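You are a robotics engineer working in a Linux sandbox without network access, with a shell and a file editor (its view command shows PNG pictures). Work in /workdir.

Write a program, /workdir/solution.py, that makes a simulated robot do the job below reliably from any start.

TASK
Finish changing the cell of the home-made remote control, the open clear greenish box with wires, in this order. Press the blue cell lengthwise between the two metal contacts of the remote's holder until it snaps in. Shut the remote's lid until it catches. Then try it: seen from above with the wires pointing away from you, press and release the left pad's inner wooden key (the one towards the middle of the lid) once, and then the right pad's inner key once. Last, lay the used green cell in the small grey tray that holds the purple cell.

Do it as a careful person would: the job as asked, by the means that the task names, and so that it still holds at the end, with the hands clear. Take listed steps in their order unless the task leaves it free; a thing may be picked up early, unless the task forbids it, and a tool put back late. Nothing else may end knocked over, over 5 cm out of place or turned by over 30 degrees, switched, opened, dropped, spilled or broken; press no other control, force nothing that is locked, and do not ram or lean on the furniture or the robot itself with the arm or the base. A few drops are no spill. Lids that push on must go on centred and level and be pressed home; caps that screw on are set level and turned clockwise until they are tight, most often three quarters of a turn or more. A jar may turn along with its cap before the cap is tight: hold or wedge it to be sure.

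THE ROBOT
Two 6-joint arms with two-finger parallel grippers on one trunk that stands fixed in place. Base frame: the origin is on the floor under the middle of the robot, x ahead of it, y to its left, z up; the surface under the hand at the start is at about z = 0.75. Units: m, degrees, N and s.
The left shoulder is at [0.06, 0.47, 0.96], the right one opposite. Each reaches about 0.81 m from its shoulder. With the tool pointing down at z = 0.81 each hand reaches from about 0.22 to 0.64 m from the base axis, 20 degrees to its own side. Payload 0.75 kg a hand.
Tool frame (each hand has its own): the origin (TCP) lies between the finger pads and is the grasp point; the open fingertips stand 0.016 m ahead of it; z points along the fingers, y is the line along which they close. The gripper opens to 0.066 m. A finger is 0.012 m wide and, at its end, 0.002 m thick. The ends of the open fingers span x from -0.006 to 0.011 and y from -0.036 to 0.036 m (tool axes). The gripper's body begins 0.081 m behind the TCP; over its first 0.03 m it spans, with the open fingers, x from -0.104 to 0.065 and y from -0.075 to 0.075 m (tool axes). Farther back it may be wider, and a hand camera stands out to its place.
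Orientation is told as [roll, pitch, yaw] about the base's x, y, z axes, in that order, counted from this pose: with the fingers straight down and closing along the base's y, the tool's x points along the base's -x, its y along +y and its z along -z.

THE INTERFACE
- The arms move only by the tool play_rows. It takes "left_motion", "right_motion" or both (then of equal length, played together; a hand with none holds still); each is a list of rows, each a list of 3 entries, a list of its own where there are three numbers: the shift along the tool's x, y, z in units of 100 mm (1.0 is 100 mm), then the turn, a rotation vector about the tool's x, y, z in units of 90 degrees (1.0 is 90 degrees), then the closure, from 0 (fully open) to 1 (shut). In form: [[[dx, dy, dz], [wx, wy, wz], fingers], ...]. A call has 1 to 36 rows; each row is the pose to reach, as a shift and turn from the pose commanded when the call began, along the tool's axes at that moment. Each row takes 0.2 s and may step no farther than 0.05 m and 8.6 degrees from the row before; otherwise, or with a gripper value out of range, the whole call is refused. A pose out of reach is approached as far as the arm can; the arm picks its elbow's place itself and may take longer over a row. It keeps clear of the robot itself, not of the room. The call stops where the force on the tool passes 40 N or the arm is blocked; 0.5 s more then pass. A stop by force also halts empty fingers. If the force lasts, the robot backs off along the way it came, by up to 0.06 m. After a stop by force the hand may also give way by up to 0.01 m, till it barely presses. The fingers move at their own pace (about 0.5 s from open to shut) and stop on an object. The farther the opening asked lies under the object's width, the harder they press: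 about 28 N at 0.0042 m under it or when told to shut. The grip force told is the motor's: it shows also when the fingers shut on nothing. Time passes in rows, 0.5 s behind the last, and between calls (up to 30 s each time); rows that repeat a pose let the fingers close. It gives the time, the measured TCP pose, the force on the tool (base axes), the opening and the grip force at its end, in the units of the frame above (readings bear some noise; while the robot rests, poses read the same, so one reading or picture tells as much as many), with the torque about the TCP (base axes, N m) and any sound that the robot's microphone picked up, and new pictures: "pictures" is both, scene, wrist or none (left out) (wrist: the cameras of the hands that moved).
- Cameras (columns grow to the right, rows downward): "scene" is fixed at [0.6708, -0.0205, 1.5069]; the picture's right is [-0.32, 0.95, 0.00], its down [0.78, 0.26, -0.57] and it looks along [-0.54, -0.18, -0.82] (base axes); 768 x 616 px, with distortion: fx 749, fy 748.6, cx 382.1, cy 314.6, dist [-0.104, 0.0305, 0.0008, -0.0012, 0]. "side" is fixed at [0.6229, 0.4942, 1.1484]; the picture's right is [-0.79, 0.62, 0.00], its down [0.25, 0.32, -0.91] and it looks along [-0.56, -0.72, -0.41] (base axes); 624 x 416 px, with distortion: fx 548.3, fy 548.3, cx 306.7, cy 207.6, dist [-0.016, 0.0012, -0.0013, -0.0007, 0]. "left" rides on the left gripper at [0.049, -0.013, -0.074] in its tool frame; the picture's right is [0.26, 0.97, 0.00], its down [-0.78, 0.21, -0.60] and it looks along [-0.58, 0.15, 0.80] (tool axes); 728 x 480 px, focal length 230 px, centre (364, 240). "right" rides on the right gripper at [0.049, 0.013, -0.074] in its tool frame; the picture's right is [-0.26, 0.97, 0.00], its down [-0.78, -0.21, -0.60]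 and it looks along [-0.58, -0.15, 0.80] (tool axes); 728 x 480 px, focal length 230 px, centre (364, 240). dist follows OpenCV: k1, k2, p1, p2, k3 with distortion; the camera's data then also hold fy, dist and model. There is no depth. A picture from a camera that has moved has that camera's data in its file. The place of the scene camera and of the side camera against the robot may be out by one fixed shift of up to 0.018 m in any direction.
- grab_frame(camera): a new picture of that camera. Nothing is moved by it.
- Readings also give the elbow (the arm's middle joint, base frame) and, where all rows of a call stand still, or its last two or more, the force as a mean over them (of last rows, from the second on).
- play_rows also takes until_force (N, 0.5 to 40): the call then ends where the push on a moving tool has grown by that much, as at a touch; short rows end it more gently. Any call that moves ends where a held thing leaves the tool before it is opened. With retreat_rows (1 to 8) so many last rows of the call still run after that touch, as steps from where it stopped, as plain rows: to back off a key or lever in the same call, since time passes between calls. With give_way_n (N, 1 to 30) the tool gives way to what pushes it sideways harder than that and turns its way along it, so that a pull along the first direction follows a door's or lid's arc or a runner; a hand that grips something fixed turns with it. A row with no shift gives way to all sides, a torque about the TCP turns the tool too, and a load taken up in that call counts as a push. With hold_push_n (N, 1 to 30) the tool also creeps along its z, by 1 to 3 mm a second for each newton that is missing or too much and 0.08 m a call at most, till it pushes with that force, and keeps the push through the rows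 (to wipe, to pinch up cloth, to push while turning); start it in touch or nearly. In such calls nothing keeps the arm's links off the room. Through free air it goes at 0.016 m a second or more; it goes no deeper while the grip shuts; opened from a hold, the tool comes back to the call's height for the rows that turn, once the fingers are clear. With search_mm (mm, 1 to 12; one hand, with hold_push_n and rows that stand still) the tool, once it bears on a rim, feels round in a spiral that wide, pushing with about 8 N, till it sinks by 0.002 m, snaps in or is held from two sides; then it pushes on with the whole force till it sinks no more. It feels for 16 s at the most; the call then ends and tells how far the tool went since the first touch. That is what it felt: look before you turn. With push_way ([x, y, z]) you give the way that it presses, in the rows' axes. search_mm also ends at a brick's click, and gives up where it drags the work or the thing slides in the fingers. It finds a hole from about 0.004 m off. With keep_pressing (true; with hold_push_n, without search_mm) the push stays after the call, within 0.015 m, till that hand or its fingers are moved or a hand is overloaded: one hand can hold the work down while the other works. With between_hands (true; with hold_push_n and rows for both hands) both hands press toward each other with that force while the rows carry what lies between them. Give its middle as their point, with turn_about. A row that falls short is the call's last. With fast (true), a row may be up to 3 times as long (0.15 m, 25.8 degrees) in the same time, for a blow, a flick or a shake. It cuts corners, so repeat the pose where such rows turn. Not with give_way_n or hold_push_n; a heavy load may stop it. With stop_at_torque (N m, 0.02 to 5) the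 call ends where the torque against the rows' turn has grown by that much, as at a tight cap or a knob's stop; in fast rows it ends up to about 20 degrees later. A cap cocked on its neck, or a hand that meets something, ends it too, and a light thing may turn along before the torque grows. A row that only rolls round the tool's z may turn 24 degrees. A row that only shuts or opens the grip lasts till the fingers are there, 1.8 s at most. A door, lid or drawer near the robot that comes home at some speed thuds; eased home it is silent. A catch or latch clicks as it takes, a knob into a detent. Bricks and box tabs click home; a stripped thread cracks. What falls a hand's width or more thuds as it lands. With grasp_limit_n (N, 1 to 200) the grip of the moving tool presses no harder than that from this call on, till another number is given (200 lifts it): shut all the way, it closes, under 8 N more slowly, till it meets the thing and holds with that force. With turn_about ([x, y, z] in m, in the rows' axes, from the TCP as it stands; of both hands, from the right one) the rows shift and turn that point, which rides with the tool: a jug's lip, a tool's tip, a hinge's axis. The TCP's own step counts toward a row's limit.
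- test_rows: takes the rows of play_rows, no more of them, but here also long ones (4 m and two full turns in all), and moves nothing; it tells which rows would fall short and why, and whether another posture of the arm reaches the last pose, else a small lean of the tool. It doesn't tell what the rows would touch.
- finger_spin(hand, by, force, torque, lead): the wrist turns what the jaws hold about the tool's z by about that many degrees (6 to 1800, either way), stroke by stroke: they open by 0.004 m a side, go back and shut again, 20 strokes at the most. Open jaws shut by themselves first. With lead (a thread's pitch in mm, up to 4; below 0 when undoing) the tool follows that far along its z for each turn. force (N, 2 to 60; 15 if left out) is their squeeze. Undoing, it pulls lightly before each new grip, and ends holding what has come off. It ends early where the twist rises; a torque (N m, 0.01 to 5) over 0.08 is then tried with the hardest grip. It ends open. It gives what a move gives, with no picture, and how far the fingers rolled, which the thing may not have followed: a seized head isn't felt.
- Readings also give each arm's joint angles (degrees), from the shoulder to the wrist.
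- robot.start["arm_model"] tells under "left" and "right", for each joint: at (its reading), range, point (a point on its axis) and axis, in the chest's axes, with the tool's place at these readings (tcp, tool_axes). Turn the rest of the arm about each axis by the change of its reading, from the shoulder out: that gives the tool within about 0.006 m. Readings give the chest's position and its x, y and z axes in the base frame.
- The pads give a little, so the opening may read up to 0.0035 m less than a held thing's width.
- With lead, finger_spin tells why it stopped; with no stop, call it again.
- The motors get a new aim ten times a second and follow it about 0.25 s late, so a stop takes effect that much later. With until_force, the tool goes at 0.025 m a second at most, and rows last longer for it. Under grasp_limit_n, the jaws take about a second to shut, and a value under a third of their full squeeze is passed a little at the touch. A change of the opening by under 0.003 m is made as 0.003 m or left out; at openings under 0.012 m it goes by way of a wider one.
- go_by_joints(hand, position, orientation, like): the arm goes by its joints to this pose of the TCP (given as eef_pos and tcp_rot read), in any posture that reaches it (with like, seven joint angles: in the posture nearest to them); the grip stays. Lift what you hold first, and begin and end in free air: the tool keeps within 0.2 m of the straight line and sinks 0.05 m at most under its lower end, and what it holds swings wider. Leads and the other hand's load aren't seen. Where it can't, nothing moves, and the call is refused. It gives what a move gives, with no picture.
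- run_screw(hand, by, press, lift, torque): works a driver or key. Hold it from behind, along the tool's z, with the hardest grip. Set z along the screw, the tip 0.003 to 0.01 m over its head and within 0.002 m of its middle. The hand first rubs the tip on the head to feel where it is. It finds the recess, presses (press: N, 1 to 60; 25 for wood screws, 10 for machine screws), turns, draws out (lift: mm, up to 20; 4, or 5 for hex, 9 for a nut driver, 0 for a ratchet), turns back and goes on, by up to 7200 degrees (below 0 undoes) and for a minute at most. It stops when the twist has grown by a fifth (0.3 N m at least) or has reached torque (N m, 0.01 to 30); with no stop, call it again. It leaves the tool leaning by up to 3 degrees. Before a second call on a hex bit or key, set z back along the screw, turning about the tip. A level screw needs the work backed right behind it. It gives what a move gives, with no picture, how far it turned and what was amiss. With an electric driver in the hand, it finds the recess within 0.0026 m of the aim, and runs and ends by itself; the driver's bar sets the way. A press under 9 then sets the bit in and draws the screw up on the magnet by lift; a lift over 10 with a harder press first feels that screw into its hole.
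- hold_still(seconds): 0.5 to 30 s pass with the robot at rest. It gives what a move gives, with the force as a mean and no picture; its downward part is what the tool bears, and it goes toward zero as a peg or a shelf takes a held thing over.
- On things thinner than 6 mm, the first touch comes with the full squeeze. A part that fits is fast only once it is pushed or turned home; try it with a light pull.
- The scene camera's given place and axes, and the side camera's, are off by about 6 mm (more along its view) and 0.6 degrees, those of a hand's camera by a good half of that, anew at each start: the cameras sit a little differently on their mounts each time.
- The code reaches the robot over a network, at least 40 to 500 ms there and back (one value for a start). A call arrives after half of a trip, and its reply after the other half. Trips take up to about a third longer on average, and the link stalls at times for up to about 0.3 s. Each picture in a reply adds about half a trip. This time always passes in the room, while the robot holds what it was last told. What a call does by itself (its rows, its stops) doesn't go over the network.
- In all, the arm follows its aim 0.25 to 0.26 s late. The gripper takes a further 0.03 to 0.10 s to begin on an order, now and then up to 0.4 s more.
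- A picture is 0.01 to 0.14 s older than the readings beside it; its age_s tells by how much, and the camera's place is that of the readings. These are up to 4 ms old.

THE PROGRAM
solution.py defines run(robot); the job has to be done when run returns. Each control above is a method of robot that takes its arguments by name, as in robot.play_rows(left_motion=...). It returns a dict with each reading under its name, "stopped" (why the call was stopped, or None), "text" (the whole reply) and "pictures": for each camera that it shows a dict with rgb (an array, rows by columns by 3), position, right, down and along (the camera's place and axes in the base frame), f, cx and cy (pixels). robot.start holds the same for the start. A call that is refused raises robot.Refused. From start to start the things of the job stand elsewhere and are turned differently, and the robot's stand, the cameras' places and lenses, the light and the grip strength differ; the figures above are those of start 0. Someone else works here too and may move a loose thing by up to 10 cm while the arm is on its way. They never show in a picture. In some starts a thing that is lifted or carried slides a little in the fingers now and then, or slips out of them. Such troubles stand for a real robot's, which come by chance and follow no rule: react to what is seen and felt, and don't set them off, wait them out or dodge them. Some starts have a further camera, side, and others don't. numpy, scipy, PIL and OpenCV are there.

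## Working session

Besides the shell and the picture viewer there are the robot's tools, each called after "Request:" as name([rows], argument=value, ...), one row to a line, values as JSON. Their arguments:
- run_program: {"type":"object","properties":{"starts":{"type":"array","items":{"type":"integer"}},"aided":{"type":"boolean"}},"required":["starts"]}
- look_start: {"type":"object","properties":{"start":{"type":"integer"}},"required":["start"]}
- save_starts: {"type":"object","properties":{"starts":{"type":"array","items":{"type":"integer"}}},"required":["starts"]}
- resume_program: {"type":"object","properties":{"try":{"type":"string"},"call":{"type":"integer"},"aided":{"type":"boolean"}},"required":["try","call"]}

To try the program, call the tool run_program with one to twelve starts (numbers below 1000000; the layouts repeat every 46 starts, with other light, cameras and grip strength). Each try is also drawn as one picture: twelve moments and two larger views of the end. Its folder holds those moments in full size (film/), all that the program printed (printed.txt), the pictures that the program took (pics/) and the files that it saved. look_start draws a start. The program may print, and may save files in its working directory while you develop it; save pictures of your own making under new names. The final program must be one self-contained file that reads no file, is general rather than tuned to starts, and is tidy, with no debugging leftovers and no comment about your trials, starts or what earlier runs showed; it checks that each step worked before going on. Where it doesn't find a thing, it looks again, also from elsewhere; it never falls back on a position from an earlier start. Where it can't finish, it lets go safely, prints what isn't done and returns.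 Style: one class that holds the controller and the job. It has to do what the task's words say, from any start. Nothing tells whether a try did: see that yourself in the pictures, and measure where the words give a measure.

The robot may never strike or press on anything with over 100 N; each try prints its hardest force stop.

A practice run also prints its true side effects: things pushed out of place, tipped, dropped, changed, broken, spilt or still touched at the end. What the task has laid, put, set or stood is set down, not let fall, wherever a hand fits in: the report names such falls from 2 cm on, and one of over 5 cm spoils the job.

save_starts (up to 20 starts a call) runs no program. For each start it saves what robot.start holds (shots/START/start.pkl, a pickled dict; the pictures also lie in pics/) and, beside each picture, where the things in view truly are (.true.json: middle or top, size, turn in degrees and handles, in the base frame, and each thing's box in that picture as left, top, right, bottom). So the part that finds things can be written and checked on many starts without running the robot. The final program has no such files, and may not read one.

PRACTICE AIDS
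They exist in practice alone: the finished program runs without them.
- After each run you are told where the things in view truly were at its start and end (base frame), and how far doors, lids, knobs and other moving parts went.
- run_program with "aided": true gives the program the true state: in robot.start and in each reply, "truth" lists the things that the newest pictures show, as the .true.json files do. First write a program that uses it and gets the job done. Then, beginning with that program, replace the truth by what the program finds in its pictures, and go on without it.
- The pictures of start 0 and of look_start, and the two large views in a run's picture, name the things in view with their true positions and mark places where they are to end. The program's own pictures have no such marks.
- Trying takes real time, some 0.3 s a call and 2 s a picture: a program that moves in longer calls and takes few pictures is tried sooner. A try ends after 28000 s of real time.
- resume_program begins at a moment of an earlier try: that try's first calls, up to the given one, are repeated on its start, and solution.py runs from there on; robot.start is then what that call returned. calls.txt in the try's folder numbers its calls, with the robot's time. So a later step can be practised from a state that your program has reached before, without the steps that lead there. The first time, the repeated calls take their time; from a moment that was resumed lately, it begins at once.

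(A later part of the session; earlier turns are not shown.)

```bash
cd /workdir; cat > summ.py <<'E'
import json,pickle,sys,numpy as np
for s in range(40):
    d=json.load(open(f'shots/{s}/pics/000_scene.true.json'))['things']
    st=pickle.load(open(f'shots/{s}/start.pkl','rb'))
    o=f'{s:2d} '
    for t in d:
        n=t['name']
        if n=='remote control': o+=f"RC {t['centre']} {t['yaw']} {t['size']} "
    for t in d:
        n=t['name']
        if n=='remote control lid': o+=f"lid {t['now']} ax{t['axis']} "
    for t in d:
        n=t['name']
        if 'cell' in n and 'centre' in t: o+=f"\n      {n} {t['centre']} {t['yaw']} {t['size']} {t['tilt']}"
    print(o, list(st['pictures']))
    print('      L',st['left_eef_pos'],st['left_tcp_rot'],'R',st['right_eef_pos'],st['right_tcp_rot'], st['pictures']['scene']['position'])
E
python3 summ.py; python3 -c "
import json,collections
c=collections.Counter()
for s in range(40):
  for t in json.load(open(f'shots/{s}/pics/000_scene.true.json'))['things']: c[t['name']]+=1
print(c)"
```

```text
 0 RC [0.376, -0.056, 0.76] -71.0 [0.099, 0.074, 0.019] lid 120.2 ax[0.33, -0.94, 0.0] 
      lithium cell [0.243, -0.008, 0.757] -6.0 [0.05, 0.014, 0.014] 0
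      lithium cell [0.364, 0.1, 0.761] -89.0 [0.05, 0.014, 0.014] 11
      cell tray [0.34, 0.1, 0.757] -90.0 [0.085, 0.075, 0.014] 0 ['scene', 'right', 'left', 'side']
      L [0.3465, 0.0729, 1.0126] [0.7, 0.5, -0.1] R [0.4388, -0.3169, 0.9843] [0.0, 0.6, 0.1] [ 0.6708 -0.0205  1.5069]
 1 RC [0.603, 0.1, 0.76] -55.0 [0.099, 0.074, 0.019] lid 120.2 ax[0.57, -0.82, 0.0] 
      lithium cell [0.371, 0.071, 0.757] 175.0 [0.05, 0.014, 0.014] 0
      lithium cell [0.464, 0.15, 0.761] -89.0 [0.05, 0.014, 0.014] 11
      cell tray [0.44, 0.15, 0.757] -90.0 [0.085, 0.075, 0.014] 0
      lithium cell [0.4, -0.12, 0.757] -90.0 [0.05, 0.014, 0.014] 0 ['scene', 'right', 'left', 'side']
      L [0.4051, 0.278, 1.0498] [0.3, 0.5, 0.0] R [0.2764, -0.0878, 1.0593] [-0.6, 0.5, 0.1] [ 0.8613 -0.1561  1.4167]
 2 RC [0.515, 0.109, 0.76] 143.0 [0.099, 0.074, 0.019] lid 120.2 ax[-0.8, 0.6, 0.0] 
      lithium cell [0.3, 0.096, 0.757] -161.0 [0.05, 0.014, 0.014] 0
      lithium cell [0.35, -0.12, 0.757] -90.0 [0.05, 0.014, 0.014] 0
      lithium cell [0.414, 0.15, 0.761] -89.0 [0.05, 0.014, 0.014] 11
      cell tray [0.39, 0.15, 0.757] -90.0 [0.085, 0.075, 0.014] 0 ['scene', 'right', 'left', 'side']
      L [0.3593, 0.2139, 1.0379] [0.4, 0.6, -0.1] R [0.2819, -0.068, 1.034] [-0.7, 0.3, 0.0] [ 0.7747 -0.3952  1.2875]
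 3 RC [0.568, 0.149, 0.762] 6.0 [0.099, 0.074, 0.019] lid 122.0 ax[0.99, 0.11, 0.0] 
      lithium cell [0.308, 0.162, 0.757] -49.0 [0.05, 0.014, 0.014] 0
      lithium cell [0.35, -0.07, 0.757] -90.0 [0.05, 0.014, 0.014] 0
      lithium cell [0.414, 0.2, 0.761] -89.0 [0.05, 0.014, 0.014] 11
      cell tray [0.39, 0.2, 0.757] -90.0 [0.085, 0.075, 0.014] 0 ['scene', 'right', 'left', 'side']
      L [0.3558, 0.2202, 1.0271] [0.5, 0.5, -0.1] R [0.3511, -0.0426, 0.9601] [-0.5, 0.4, 0.1] [0.2384 0.6396 1.3168]
 4 RC [0.34, -0.123, 0.76] 101.0 [0.099, 0.074, 0.019] lid 120.2 ax[-0.2, 0.98, 0.0] 
      lithium cell [0.247, 0.02, 0.757] -177.0 [0.05, 0.014, 0.014] 0
      lithium cell [0.3, -0.22, 0.757] -90.0 [0.05, 0.014, 0.014] 0
      lithium cell [0.364, 0.05, 0.761] -89.0 [0.05, 0.014, 0.014] 11
      cell tray [0.34, 0.05, 0.757] -90.0 [0.085, 0.075, 0.014] 0 ['scene', 'right', 'left', 'side']
      L [0.2851, 0.0541, 1.042] [0.6, 0.3, -0.1] R [0.3427, -0.2401, 1.0347] [-0.3, 0.3, -0.1] [-0.0891 -0.424   1.3751]
 5 RC [0.401, -0.044, 0.76] -139.0 [0.099, 0.074, 0.019] lid 120.2 ax[-0.75, -0.66, 0.0] 
      lithium cell [0.291, 0.015, 0.757] 98.0 [0.05, 0.014, 0.014] 0
      lithium cell [0.414, 0.1, 0.761] -89.0 [0.05, 0.014, 0.014] 11
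      cell tray [0.39, 0.1, 0.757] -90.0 [0.085, 0.075, 0.014] 0 ['scene', 'right', 'left', 'side']
      L [0.3837, 0.1652, 0.9732] [0.4, 0.6, -0.1] R [0.3676, -0.1997, 1.0291] [-0.3, 0.4, 0.2] [0.6624 0.2075 1.4239]
 6 RC [0.567, 0.044, 0.76] -4.0 [0.099, 0.074, 0.019] lid 120.2 ax[1.0, -0.07, 0.0] 
      lithium cell [0.299, 0.008, 0.757] -3.0 [0.05, 0.014, 0.014] 0
      lithium cell [0.35, -0.17, 0.757] -90.0 [0.05, 0.014, 0.014] 0
      lithium cell [0.414, 0.1, 0.761] -89.0 [0.05, 0.014, 0.014] 11
      cell tray [0.39, 0.1, 0.757] -90.0 [0.085, 0.075, 0.014] 0 ['scene', 'right', 'left', 'side']
      L [0.3948, 0.2175, 1.0301] [0.4, 0.6, 0.0] R [0.3283, -0.1313, 0.9931] [-0.4, 0.5, 0.1] [ 0.753  -0.4134  1.3253]
 7 RC [0.512, 0.024, 0.76] 102.0 [0.099, 0.074, 0.019] lid 120.2 ax[-0.21, 0.98, 0.0] 
      lithium cell [0.324, 0.022, 0.757] 74.0 [0.05, 0.014, 0.014] 0
      lithium cell [0.414, 0.05, 0.761] -89.0 [0.05, 0.014, 0.014] 11
      cell tray [0.39, 0.05, 0.757] -90.0 [0.085, 0.075, 0.014] 0 ['scene', 'right', 'left', 'side']
      L [0.3807, 0.1733, 0.9936] [0.4, 0.4, 0.0] R [0.3175, -0.1561, 1.0449] [-0.3, 0.4, 0.2] [ 0.4183 -0.5261  1.4802]
 8 RC [0.373, -0.103, 0.76] -18.0 [0.099, 0.074, 0.019] lid 120.2 ax[0.95, -0.31, 0.0] 
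      lithium cell [0.28, -0.049, 0.757] -52.0 [0.05, 0.014, 0.014] 0
      lithium cell [0.364, 0.05, 0.761] -89.0 [0.05, 0.014, 0.014] 11
      cell tray [0.34, 0.05, 0.757] -90.0 [0.085, 0.075, 0.014] 0
      lithium cell [0.3, -0.22, 0.757] -90.0 [0.05, 0.014, 0.014] 0 ['scene', 'right', 'left', 'side']
      L [0.3506, 0.0499, 1.0162] [0.7, 0.5, 0.0] R [0.3743, -0.3594, 0.9758] [-0.3, 0.4, 0.1] [ 0.6943 -0.2851  1.4863]
 9 RC [0.496, 0.001, 0.76] 97.0 [0.099, 0.074, 0.019] lid 120.3 ax[-0.12, 0.99, 0.0] 
      lithium cell [0.27, -0.059, 0.757] 41.0 [0.05, 0.014, 0.014] 0
      lithium cell [0.364, 0.05, 0.761] -89.0 [0.05, 0.014, 0.014] 11 ['scene', 'right', 'left', 'side']
      L [0.3998, 0.1206, 0.9614] [0.5, 0.6, 0.0] R [0.3193, -0.1527, 1.0509] [-0.5, 0.3, 0.1] [ 0.7029 -0.3326  1.4646]
10 RC [0.385, -0.117, 0.76] -177.0 [0.099, 0.074, 0.019] lid 120.2 ax[-1.0, -0.05, 0.0] 
      lithium cell [0.244, 0.044, 0.757] -24.0 [0.05, 0.014, 0.014] 0
      lithium cell [0.364, 0.1, 0.761] -89.0 [0.05, 0.014, 0.014] 11
      cell tray [0.34, 0.1, 0.757] -90.0 [0.085, 0.075, 0.014] 0 ['scene', 'right', 'left', 'side']
      L [0.3467, 0.0729, 1.0275] [0.6, 0.4, 0.0] R [0.3372, -0.248, 1.0423] [-0.3, 0.3, -0.1] [-0.0555 -0.3011  1.4808]
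11 RC [0.398, 0.001, 0.76] -163.0 [0.099, 0.074, 0.019] lid 120.2 ax[-0.96, -0.3, 0.0] 
      lithium cell [0.305, 0.048, 0.757] 98.0 [0.05, 0.014, 0.014] 0
      lithium cell [0.414, 0.15, 0.761] -89.0 [0.05, 0.014, 0.014] 11
      cell tray [0.39, 0.15, 0.757] -90.0 [0.085, 0.075, 0.014] 0 ['scene', 'right', 'left', 'side']
      L [0.4084, 0.2478, 1.0049] [0.4, 0.4, 0.0] R [0.3336, -0.1184, 1.0483] [-0.5, 0.4, 0.0] [0.7165 0.1467 1.4281]
12 RC [0.391, -0.203, 0.76] -87.0 [0.099, 0.074, 0.019] lid 120.2 ax[0.05, -1.0, 0.0] 
      lithium cell [0.273, -0.023, 0.757] 107.0 [0.05, 0.014, 0.014] 0
      lithium cell [0.364, 0.05, 0.761] -89.0 [0.05, 0.014, 0.014] 11
      cell tray [0.34, 0.05, 0.757] -90.0 [0.085, 0.075, 0.014] 0
      lithium cell [0.3, -0.22, 0.757] -90.0 [0.05, 0.014, 0.014] 0 ['scene', 'right', 'left', 'side']
      L [0.354, 0.012, 0.9699] [0.7, 0.4, -0.1] R [0.3233, -0.3233, 0.9577] [-0.2, 0.5, 0.1] [ 0.7184 -0.3649  1.3958]
13 RC [0.389, -0.119, 0.76] -3.0 [0.099, 0.074, 0.019] lid 120.2 ax[1.0, -0.05, 0.0] 
      lithium cell [0.248, 0.044, 0.757] 22.0 [0.05, 0.014, 0.014] 0
      lithium cell [0.364, 0.1, 0.761] -89.0 [0.05, 0.014, 0.014] 11
      cell tray [0.34, 0.1, 0.757] -90.0 [0.085, 0.075, 0.014] 0 ['scene', 'right', 'left', 'side']
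      L [0.3512, 0.0417, 0.9598] [0.7, 0.4, -0.1] R [0.3356, -0.2493, 1.0292] [-0.4, 0.4, 0.1] [ 0.7594 -0.2379  1.3872]
14 RC [0.422, -0.072, 0.76] 149.0 [0.099, 0.074, 0.019] lid 120.3 ax[-0.86, 0.51, 0.0] 
      lithium cell [0.268, -0.047, 0.757] 114.0 [0.05, 0.014, 0.014] 0
      lithium cell [0.364, 0.05, 0.761] -89.0 [0.05, 0.014, 0.014] 11
      cell tray [0.34, 0.05, 0.757] -90.0 [0.085, 0.075, 0.014] 0 ['scene', 'right', 'left', 'side']
      L [0.3465, 0.0716, 0.9967] [0.6, 0.4, 0.0] R [0.3629, -0.2071, 1.0417] [-0.4, 0.6, 0.1] [-0.0924 -0.521   1.2597]
15 RC [0.501, 0.025, 0.76] 6.0 [0.099, 0.074, 0.019] lid 120.2 ax[0.99, 0.11, 0.0] 
      lithium cell [0.349, 0.096, 0.757] 30.0 [0.05, 0.014, 0.014] 0
      lithium cell [0.4, -0.12, 0.757] -90.0 [0.05, 0.014, 0.014] 0
      cell tray [0.44, 0.15, 0.757] -90.0 [0.085, 0.075, 0.014] 0
      lithium cell [0.464, 0.15, 0.761] -89.0 [0.05, 0.014, 0.014] 11 ['scene', 'right', 'left', 'side']
      L [0.3791, 0.1774, 0.9783] [0.6, 0.5, 0.0] R [0.4164, -0.1911, 0.9623] [-0.4, 0.6, 0.0] [-0.0471  0.3917  1.2711]
16 RC [0.555, 0.03, 0.76] -169.0 [0.099, 0.074, 0.019] lid 120.2 ax[-0.98, -0.19, 0.0] 
      lithium cell [0.314, -0.003, 0.757] -3.0 [0.05, 0.014, 0.014] 0
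      lithium cell [0.35, -0.17, 0.757] -90.0 [0.05, 0.014, 0.014] 0
      cell tray [0.39, 0.1, 0.757] -90.0 [0.085, 0.075, 0.014] 0
      lithium cell [0.414, 0.1, 0.761] -89.0 [0.05, 0.014, 0.014] 11 ['scene', 'right', 'left', 'side']
      L [0.3134, 0.1654, 1.0613] [0.5, 0.4, -0.1] R [0.3317, -0.123, 1.011] [-0.5, 0.5, 0.0] [ 0.6938 -0.2625  1.4831]
17 RC [0.428, 0.038, 0.76] 9.0 [0.099, 0.074, 0.019] lid 120.2 ax[0.99, 0.15, 0.0] 
      lithium cell [0.28, 0.076, 0.757] 19.0 [0.05, 0.014, 0.014] 0
      lithium cell [0.3, -0.12, 0.757] -90.0 [0.05, 0.014, 0.014] 0
      lithium cell [0.364, 0.15, 0.761] -89.0 [0.05, 0.014, 0.014] 11
      cell tray [0.34, 0.15, 0.757] -90.0 [0.085, 0.075, 0.014] 0 ['scene', 'right', 'left', 'side']
      L [0.3613, 0.2102, 1.0281] [0.4, 0.5, -0.1] R [0.3951, -0.1361, 0.9702] [-0.6, 0.6, 0.1] [-0.0799  0.4009  1.3447]
18 RC [0.436, -0.162, 0.76] -178.0 [0.099, 0.074, 0.019] lid 120.2 ax[-1.0, -0.03, 0.0] 
      lithium cell [0.293, 0.085, 0.757] 83.0 [0.05, 0.014, 0.014] 0
      lithium cell [0.35, -0.17, 0.757] -90.0 [0.05, 0.014, 0.014] 0
      lithium cell [0.414, 0.1, 0.761] -89.0 [0.05, 0.014, 0.014] 11 ['scene', 'right', 'left', 'side']
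      L [0.3507, 0.0507, 1.0162] [0.8, 0.5, 0.0] R [0.3612, -0.2099, 1.0135] [-0.4, 0.6, 0.0] [0.6733 0.3698 1.3682]
19 RC [0.425, -0.061, 0.76] 95.0 [0.099, 0.074, 0.019] lid 120.2 ax[-0.09, 1.0, 0.0] 
      lithium cell [0.331, 0.044, 0.757] -104.0 [0.05, 0.014, 0.014] 0
      lithium cell [0.414, 0.15, 0.761] -89.0 [0.05, 0.014, 0.014] 11
      cell tray [0.39, 0.15, 0.757] -90.0 [0.085, 0.075, 0.014] 0 ['scene', 'right', 'left', 'side']
      L [0.3263, 0.1372, 1.0236] [0.6, 0.4, -0.1] R [0.36, -0.214, 1.0625] [-0.4, 0.4, 0.0] [-0.1131 -0.4109  1.281 ]
20 RC [0.496, 0.079, 0.76] 180.0 [0.099, 0.074, 0.019] lid 120.2 ax[-1.0, 0.0, 0.0] 
      lithium cell [0.248, 0.058, 0.757] 126.0 [0.05, 0.014, 0.014] 0
      lithium cell [0.3, -0.12, 0.757] -90.0 [0.05, 0.014, 0.014] 0 ['scene', 'right', 'left', 'side']
      L [0.3632, 0.2069, 1.0354] [0.4, 0.6, -0.1] R [0.2814, -0.0665, 0.9346] [-0.7, 0.3, 0.1] [ 0.7397 -0.1411  1.4345]
21 RC [0.509, 0.022, 0.76] 173.0 [0.099, 0.074, 0.019] lid 120.2 ax[-0.99, 0.13, 0.0] 
      lithium cell [0.334, 0.005, 0.757] 83.0 [0.05, 0.014, 0.014] 0
      lithium cell [0.414, 0.1, 0.761] -89.0 [0.05, 0.014, 0.014] 11
      cell tray [0.39, 0.1, 0.757] -90.0 [0.085, 0.075, 0.014] 0 ['scene', 'right', 'left', 'side']
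      L [0.384, 0.1658, 0.963] [0.5, 0.5, -0.1] R [0.333, -0.1199, 1.0437] [-0.6, 0.4, 0.1] [ 0.8077 -0.2283  1.368 ]
22 RC [0.399, 0.014, 0.779] 56.0 [0.099, 0.074, 0.019] lid 122.2 ax[0.56, 0.83, 0.03] 
      lithium cell [0.303, 0.083, 0.757] -96.0 [0.05, 0.014, 0.014] 0
      lithium cell [0.414, 0.15, 0.761] -89.0 [0.05, 0.014, 0.014] 11
      cell tray [0.39, 0.15, 0.757] -90.0 [0.085, 0.075, 0.014] 0 ['scene', 'right', 'left', 'side']
      L [0.371, 0.1928, 0.9966] [0.5, 0.5, -0.1] R [0.3274, -0.1351, 1.0588] [-0.6, 0.3, 0.1] [ 0.8046 -0.0343  1.3361]
23 RC [0.521, 0.067, 0.76] -168.0 [0.099, 0.074, 0.019] lid 120.2 ax[-0.98, -0.2, 0.0] 
      lithium cell [0.256, 0.063, 0.757] 0.0 [0.05, 0.014, 0.014] 0
      lithium cell [0.3, -0.17, 0.757] -90.0 [0.05, 0.014, 0.014] 0 ['scene', 'right', 'left', 'side']
      L [0.4361, 0.3204, 1.0354] [0.3, 0.6, -0.1] R [0.3428, -0.0876, 0.9698] [-0.5, 0.5, 0.1] [0.3962 0.6954 1.2725]
24 RC [0.404, -0.068, 0.76] -155.0 [0.099, 0.074, 0.019] lid 120.2 ax[-0.9, -0.43, 0.0] 
      lithium cell [0.293, 0.006, 0.757] 28.0 [0.05, 0.014, 0.014] 0
      lithium cell [0.35, -0.17, 0.757] -90.0 [0.05, 0.014, 0.014] 0 ['scene', 'right', 'left', 'side']
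      L [0.3398, 0.1013, 1.0262] [0.6, 0.4, -0.1] R [0.3748, -0.1846, 0.9802] [-0.4, 0.4, 0.2] [0.5599 0.5041 1.2369]
25 RC [0.565, 0.044, 0.76] -57.0 [0.099, 0.074, 0.019] lid 120.2 ax[0.54, -0.84, 0.0] 
      lithium cell [0.296, 0.055, 0.757] 142.0 [0.05, 0.014, 0.014] 0
      lithium cell [0.414, 0.1, 0.761] -89.0 [0.05, 0.014, 0.014] 11
      cell tray [0.39, 0.1, 0.757] -90.0 [0.085, 0.075, 0.014] 0 ['scene', 'right', 'left', 'side']
      L [0.3713, 0.1925, 1.0083] [0.3, 0.4, -0.1] R [0.3227, -0.1458, 1.0633] [-0.6, 0.4, 0.1] [ 0.7958 -0.0788  1.4819]
26 RC [0.43, -0.091, 0.76] -75.0 [0.099, 0.074, 0.019] lid 120.2 ax[0.26, -0.97, 0.0] 
      lithium cell [0.303, 0.047, 0.757] 63.0 [0.05, 0.014, 0.014] 0
      lithium cell [0.414, 0.1, 0.761] -89.0 [0.05, 0.014, 0.014] 11
      cell tray [0.39, 0.1, 0.757] -90.0 [0.085, 0.075, 0.014] 0
      lithium cell [0.35, -0.17, 0.757] -90.0 [0.05, 0.014, 0.014] 0 ['scene', 'right', 'left', 'side']
      L [0.4099, 0.0806, 0.9554] [0.6, 0.6, 0.0] R [0.3473, -0.2323, 0.9837] [-0.5, 0.4, 0.1] [ 0.7934 -0.2078  1.3495]
27 RC [0.519, 0.062, 0.76] -80.0 [0.099, 0.074, 0.019] lid 120.2 ax[0.18, -0.98, 0.0] 
      lithium cell [0.304, 0.046, 0.757] 173.0 [0.05, 0.014, 0.014] 0
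      lithium cell [0.35, -0.17, 0.757] -90.0 [0.05, 0.014, 0.014] 0
      lithium cell [0.414, 0.1, 0.761] -89.0 [0.05, 0.014, 0.014] 11
      cell tray [0.39, 0.1, 0.757] -90.0 [0.085, 0.075, 0.014] 0 ['scene', 'right', 'left', 'side']
      L [0.3743, 0.1863, 0.9835] [0.6, 0.5, -0.1] R [0.3838, -0.166, 0.9554] [-0.5, 0.5, 0.1] [ 0.7189 -0.4461  1.2743]
28 RC [0.599, 0.108, 0.76] -125.0 [0.099, 0.074, 0.019] lid 120.2 ax[-0.57, -0.82, 0.0] 
      lithium cell [0.343, 0.08, 0.757] -52.0 [0.05, 0.014, 0.014] 0
      lithium cell [0.4, -0.12, 0.757] -90.0 [0.05, 0.014, 0.014] 0
      lithium cell [0.464, 0.15, 0.761] -89.0 [0.05, 0.014, 0.014] 11 ['scene', 'right', 'left', 'side']
      L [0.4087, 0.3079, 0.9813] [0.3, 0.5, 0.0] R [0.2827, -0.0637, 0.9355] [-0.5, 0.3, 0.0] [ 0.6448 -0.39    1.3738]
29 RC [0.57, 0.032, 0.76] -38.0 [0.099, 0.074, 0.019] lid 120.2 ax[0.79, -0.61, 0.0] 
      lithium cell [0.303, 0.083, 0.757] 120.0 [0.05, 0.014, 0.014] 0
      lithium cell [0.414, 0.1, 0.761] -89.0 [0.05, 0.014, 0.014] 11
      cell tray [0.39, 0.1, 0.757] -90.0 [0.085, 0.075, 0.014] 0 ['scene', 'right', 'left', 'side']
      L [0.3785, 0.1778, 0.968] [0.4, 0.4, -0.1] R [0.2725, -0.0986, 1.0616] [-0.5, 0.4, 0.1] [0.7509 0.5137 1.2544]
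30 RC [0.432, -0.137, 0.761] 68.0 [0.099, 0.074, 0.019] lid 121.6 ax[0.37, 0.93, 0.0] 
      lithium cell [0.306, -0.049, 0.757] 20.0 [0.05, 0.014, 0.014] 2
      lithium cell [0.414, 0.05, 0.761] -89.0 [0.05, 0.014, 0.014] 11
      cell tray [0.39, 0.05, 0.757] -90.0 [0.085, 0.075, 0.014] 0 ['scene', 'right', 'left', 'side']
      L [0.3526, 0.0308, 0.9799] [0.7, 0.5, -0.1] R [0.384, -0.3528, 0.9697] [-0.2, 0.5, 0.0] [0.5139 0.4604 1.3274]
31 RC [0.465, -0.027, 0.76] 110.0 [0.099, 0.074, 0.019] lid 121.1 ax[-0.35, 0.94, 0.0] 
      lithium cell [0.302, 0.051, 0.757] -80.0 [0.05, 0.014, 0.014] 0
      lithium cell [0.414, 0.1, 0.761] -89.0 [0.05, 0.014, 0.014] 11
      cell tray [0.39, 0.1, 0.757] -90.0 [0.085, 0.075, 0.014] 0
      lithium cell [0.35, -0.17, 0.757] -90.0 [0.05, 0.014, 0.014] 0 ['scene', 'right', 'left', 'side']
      L [0.3383, 0.1057, 1.0278] [0.7, 0.5, -0.1] R [0.332, -0.1232, 1.0566] [-0.6, 0.4, 0.1] [ 0.7536 -0.0027  1.456 ]
32 RC [0.435, -0.034, 0.76] -126.0 [0.099, 0.074, 0.019] lid 120.2 ax[-0.59, -0.81, 0.0] 
      lithium cell [0.29, 0.106, 0.757] -118.0 [0.05, 0.014, 0.014] 0
      lithium cell [0.35, -0.12, 0.757] -90.0 [0.05, 0.014, 0.014] 0
      lithium cell [0.414, 0.15, 0.761] -89.0 [0.05, 0.014, 0.014] 11
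      cell tray [0.39, 0.15, 0.757] -90.0 [0.085, 0.075, 0.014] 0 ['scene', 'right', 'left', 'side']
      L [0.3765, 0.1807, 0.9853] [0.5, 0.6, -0.1] R [0.3755, -0.1838, 0.9756] [-0.5, 0.5, 0.1] [ 0.753  -0.346   1.2951]
33 RC [0.502, 0.052, 0.76] -139.0 [0.099, 0.074, 0.019] lid 120.2 ax[-0.76, -0.65, 0.0] 
      lithium cell [0.312, 0.03, 0.757] 28.0 [0.05, 0.014, 0.014] 0
      lithium cell [0.414, 0.1, 0.761] -89.0 [0.05, 0.014, 0.014] 11
      cell tray [0.39, 0.1, 0.757] -90.0 [0.085, 0.075, 0.014] 0 ['scene', 'right', 'left', 'side']
      L [0.3675, 0.2001, 1.0158] [0.4, 0.5, -0.1] R [0.2777, -0.0839, 1.0529] [-0.5, 0.2, 0.0] [ 0.8102 -0.3124  1.3017]
34 RC [0.453, -0.006, 0.761] -19.0 [0.099, 0.074, 0.019] lid 120.8 ax[0.94, -0.33, 0.0] 
      lithium cell [0.292, 0.056, 0.757] -129.0 [0.05, 0.014, 0.014] 0
      cell tray [0.39, 0.1, 0.757] -90.0 [0.085, 0.075, 0.014] 0
      lithium cell [0.414, 0.1, 0.761] -89.0 [0.05, 0.014, 0.014] 11 ['scene', 'right', 'left', 'side']
      L [0.3354, 0.1141, 0.9816] [0.7, 0.5, -0.1] R [0.3086, -0.174, 1.057] [-0.5, 0.3, 0.1] [0.5492 0.4491 1.3432]
35 RC [0.487, -0.105, 0.76] 161.0 [0.099, 0.074, 0.019] lid 120.3 ax[-0.94, 0.33, 0.0] 
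      lithium cell [0.36, 0.0, 0.757] -55.0 [0.05, 0.014, 0.014] 0
      lithium cell [0.399, -0.22, 0.757] -90.0 [0.05, 0.014, 0.014] 11 ['scene', 'right', 'left', 'side']
      L [0.277, 0.0867, 1.0591] [0.6, 0.3, -0.1] R [0.3591, -0.2139, 1.0456] [-0.3, 0.4, 0.1] [ 0.8507 -0.2528  1.347 ]
36 RC [0.421, -0.132, 0.76] -101.0 [0.099, 0.074, 0.019] lid 120.2 ax[-0.2, -0.98, 0.0] 
      lithium cell [0.305, -0.007, 0.757] 118.0 [0.05, 0.014, 0.014] 0
      lithium cell [0.414, 0.1, 0.761] -89.0 [0.05, 0.014, 0.014] 11
      cell tray [0.39, 0.1, 0.757] -90.0 [0.085, 0.075, 0.014] 0 ['scene', 'right', 'left', 'side']
      L [0.3457, 0.0754, 0.9749] [0.7, 0.3, -0.1] R [0.4314, -0.2735, 0.9724] [-0.3, 0.6, 0.1] [-0.0201  0.4126  1.3288]
37 RC [0.412, 0.004, 0.76] -36.0 [0.099, 0.074, 0.019] lid 120.2 ax[0.81, -0.58, 0.0] 
      lithium cell [0.303, 0.071, 0.757] -138.0 [0.05, 0.014, 0.014] 0
      lithium cell [0.414, 0.15, 0.761] -89.0 [0.05, 0.014, 0.014] 11
      cell tray [0.39, 0.15, 0.757] -90.0 [0.085, 0.075, 0.014] 0
      lithium cell [0.35, -0.12, 0.757] -90.0 [0.05, 0.014, 0.014] 0 ['scene', 'right', 'left', 'side']
      L [0.3745, 0.1863, 1.0217] [0.5, 0.6, 0.0] R [0.3703, -0.195, 1.0383] [-0.5, 0.5, 0.0] [-0.0514 -0.3889  1.3574]
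38 RC [0.477, -0.172, 0.76] -85.0 [0.099, 0.074, 0.019] lid 120.2 ax[0.08, -1.0, 0.0] 
      lithium cell [0.382, 0.019, 0.757] 24.0 [0.05, 0.014, 0.014] 0 ['scene', 'right', 'left', 'side']
      L [0.2877, 0.0404, 1.0639] [0.7, 0.3, -0.1] R [0.4333, -0.332, 1.0487] [0.0, 0.6, 0.1] [0.8516 0.6591 1.4946]
39 RC [0.473, -0.072, 0.76] 134.0 [0.099, 0.074, 0.019] lid 120.2 ax[-0.69, 0.72, 0.0] 
      lithium cell [0.35, -0.014, 0.757] -96.0 [0.05, 0.014, 0.014] 0
      lithium cell [0.4, -0.22, 0.757] -90.0 [0.05, 0.014, 0.014] 0
      lithium cell [0.464, 0.05, 0.761] -89.0 [0.05, 0.014, 0.014] 11
      cell tray [0.44, 0.05, 0.757] -90.0 [0.085, 0.075, 0.014] 0 ['scene', 'right', 'left', 'side']
      L [0.4016, 0.1173, 0.9596] [0.6, 0.5, -0.1] R [0.3607, -0.2106, 0.9632] [-0.4, 0.4, 0.2] [ 0.8367 -0.8004  1.4081]
Counter({'lithium cell': 97, 'cell tray': 72, 'craft stick': 51, 'remote control': 40, 'remote control lid': 40, 'left pad inner key': 40, 'right pad inner key': 40, 'left pad forward key': 28, 'right pad forward key': 26, 'left pad outer key': 23, 'right pad outer key': 22, 'blue and red wire': 20, 'green and black wire': 18, 'left pad reverse key': 16, 'right pad reverse key': 13, 'near small motor': 13, 'craft stick offcut': 11, 'near gear motor flag': 11, 'near small motor flag': 11, 'near gear motor': 10, 'far gear motor': 10, 'far small motor': 8, 'far small motor flag': 7, 'spare motor': 4, 'far gear motor flag': 4, 'solder coil': 2, 'wire snippet': 1, 'brass tip cleaner': 1, 'test button': 1})
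```

```bash
cd /workdir; mkdir -p v; python3 -c "
import cv2,numpy as np
for k in range(2):
  ims=[cv2.resize(cv2.imread(f'shots/{s}/pics/000_scene.png'),(512,411),interpolation=cv2.INTER_AREA) for s in range(k*12,k*12+12)]
  cv2.imwrite(f'v/sc{k}.png',np.vstack([np.hstack(ims[i*3:i*3+3]) for i in range(4)]))
im=cv2.imread('shots/0/pics/000_scene.png')[370:616,320:660]
cv2.imwrite('v/a.png',cv2.resize(im,None,fx=4,fy=4,interpolation=cv2.INTER_CUBIC))
"
```

```text
(no output)
```

View /workdir/v/sc0.png

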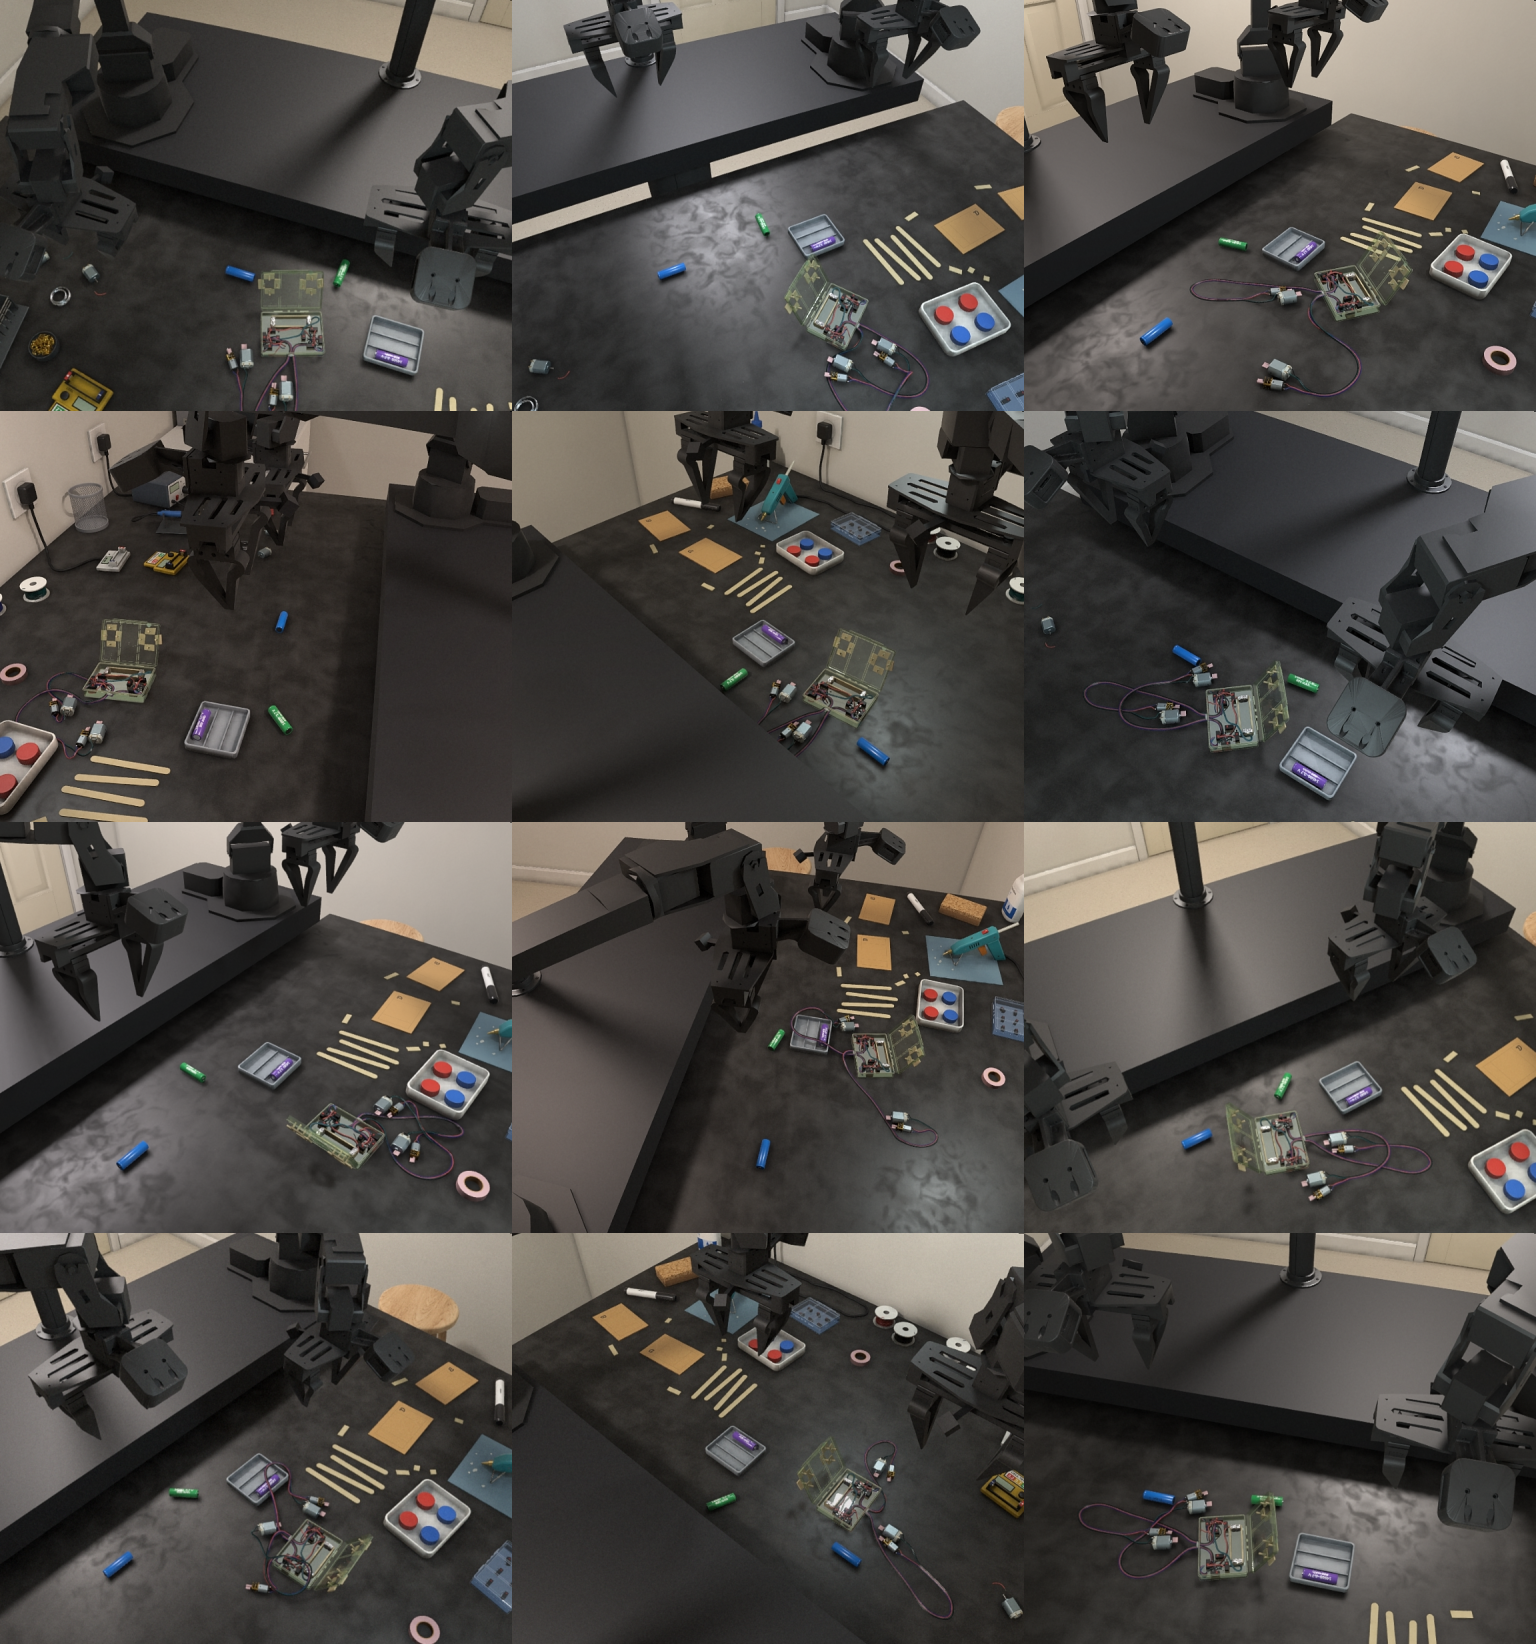

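View /workdir/v/a.png

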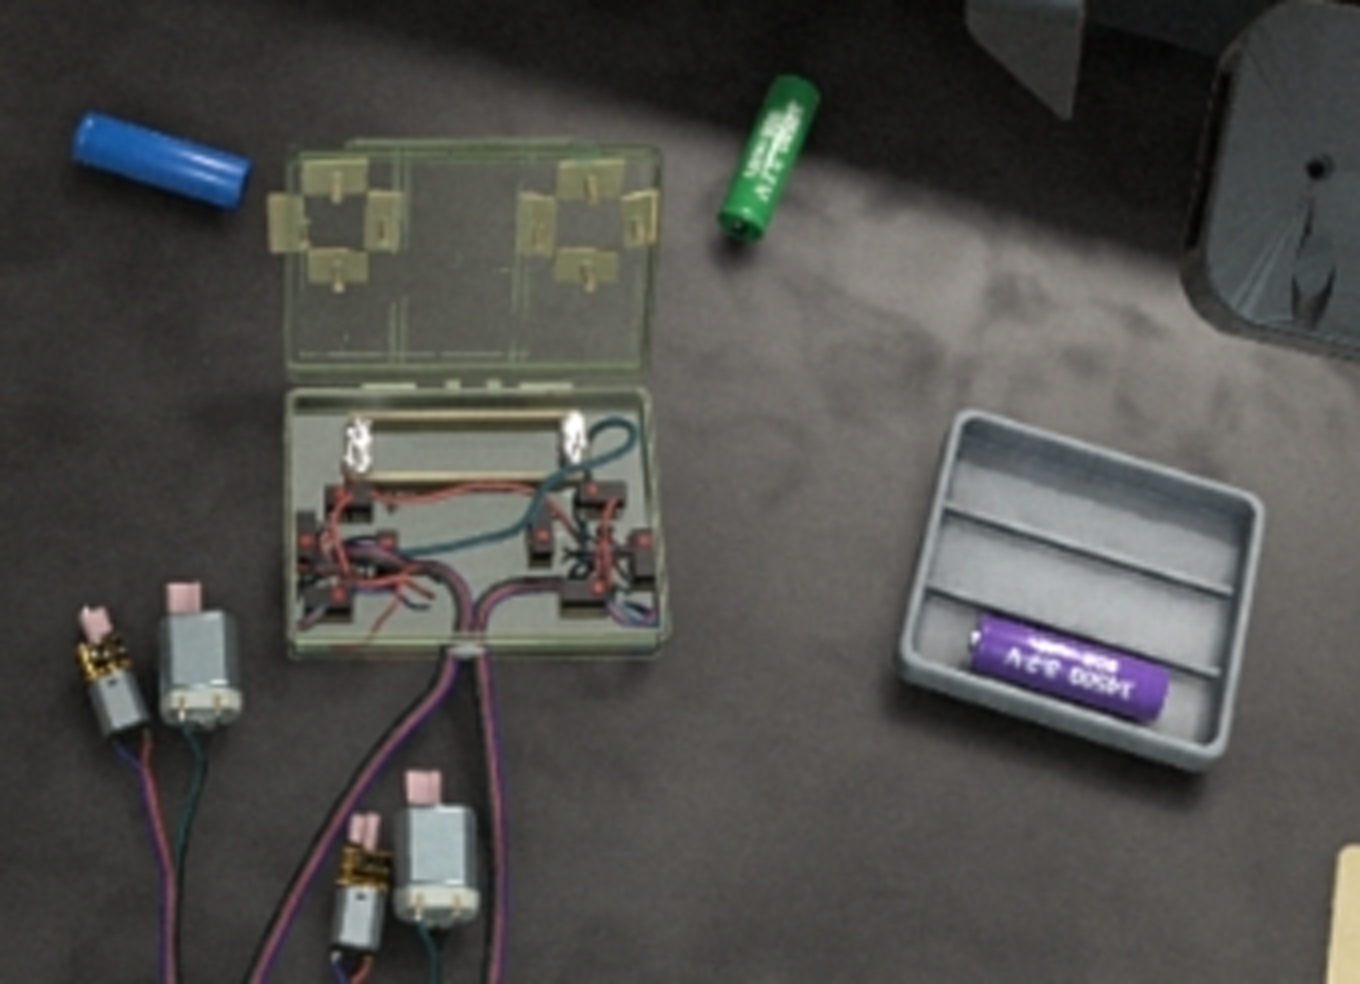

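```bash
cd /workdir; cat > geo.py <<'E'
import json,pickle,numpy as np,cv2
def truth(s,c='scene'):
    return json.load(open(f'shots/{s}/pics/000_{c}.true.json'))['things']
def start(s): return pickle.load(open(f'shots/{s}/start.pkl','rb'))
def proj(p,P):
    P=np.atleast_2d(np.asarray(P,float)); d=P-p['position']
    z=d@p['along']; x=d@p['right']/z; y=d@p['down']/z
    if 'dist' in p and p['dist'] is not None:
        k1,k2,p1,p2,k3=p['dist']; r2=x*x+y*y; f=1+k1*r2+k2*r2*r2+k3*r2**3
        x,y=x*f+2*p1*x*y+p2*(r2+2*x*x), y*f+p1*(r2+2*y*y)+2*p2*x*y
    return np.stack([p['cx']+p['f']*x,p['cy']+p.get('fy',p['f'])*y],-1)
E
python3 - <<'E'
from geo import *
ims=[]
for s in range(40):
    st=start(s); p=st['pictures']['scene']
    rc=[t for t in truth(s) if t['name']=='remote control'][0]
    u=proj(p,rc['centre'])[0]
    im=cv2.getRectSubPix(p['rgb'][:,:,::-1].copy(),(200,200),tuple(map(float,u)))
    im=cv2.resize(im,(400,400),interpolation=cv2.INTER_CUBIC)
    cv2.putText(im,str(s),(5,20),0,0.7,(0,255,255),2)
    ims.append(im)
for k in range(2):
    cv2.imwrite(f'v/rc{k}.png',np.vstack([np.hstack(ims[k*20+i*5:k*20+i*5+5]) for i in range(4)]))
E
```

```text
(no output)
```

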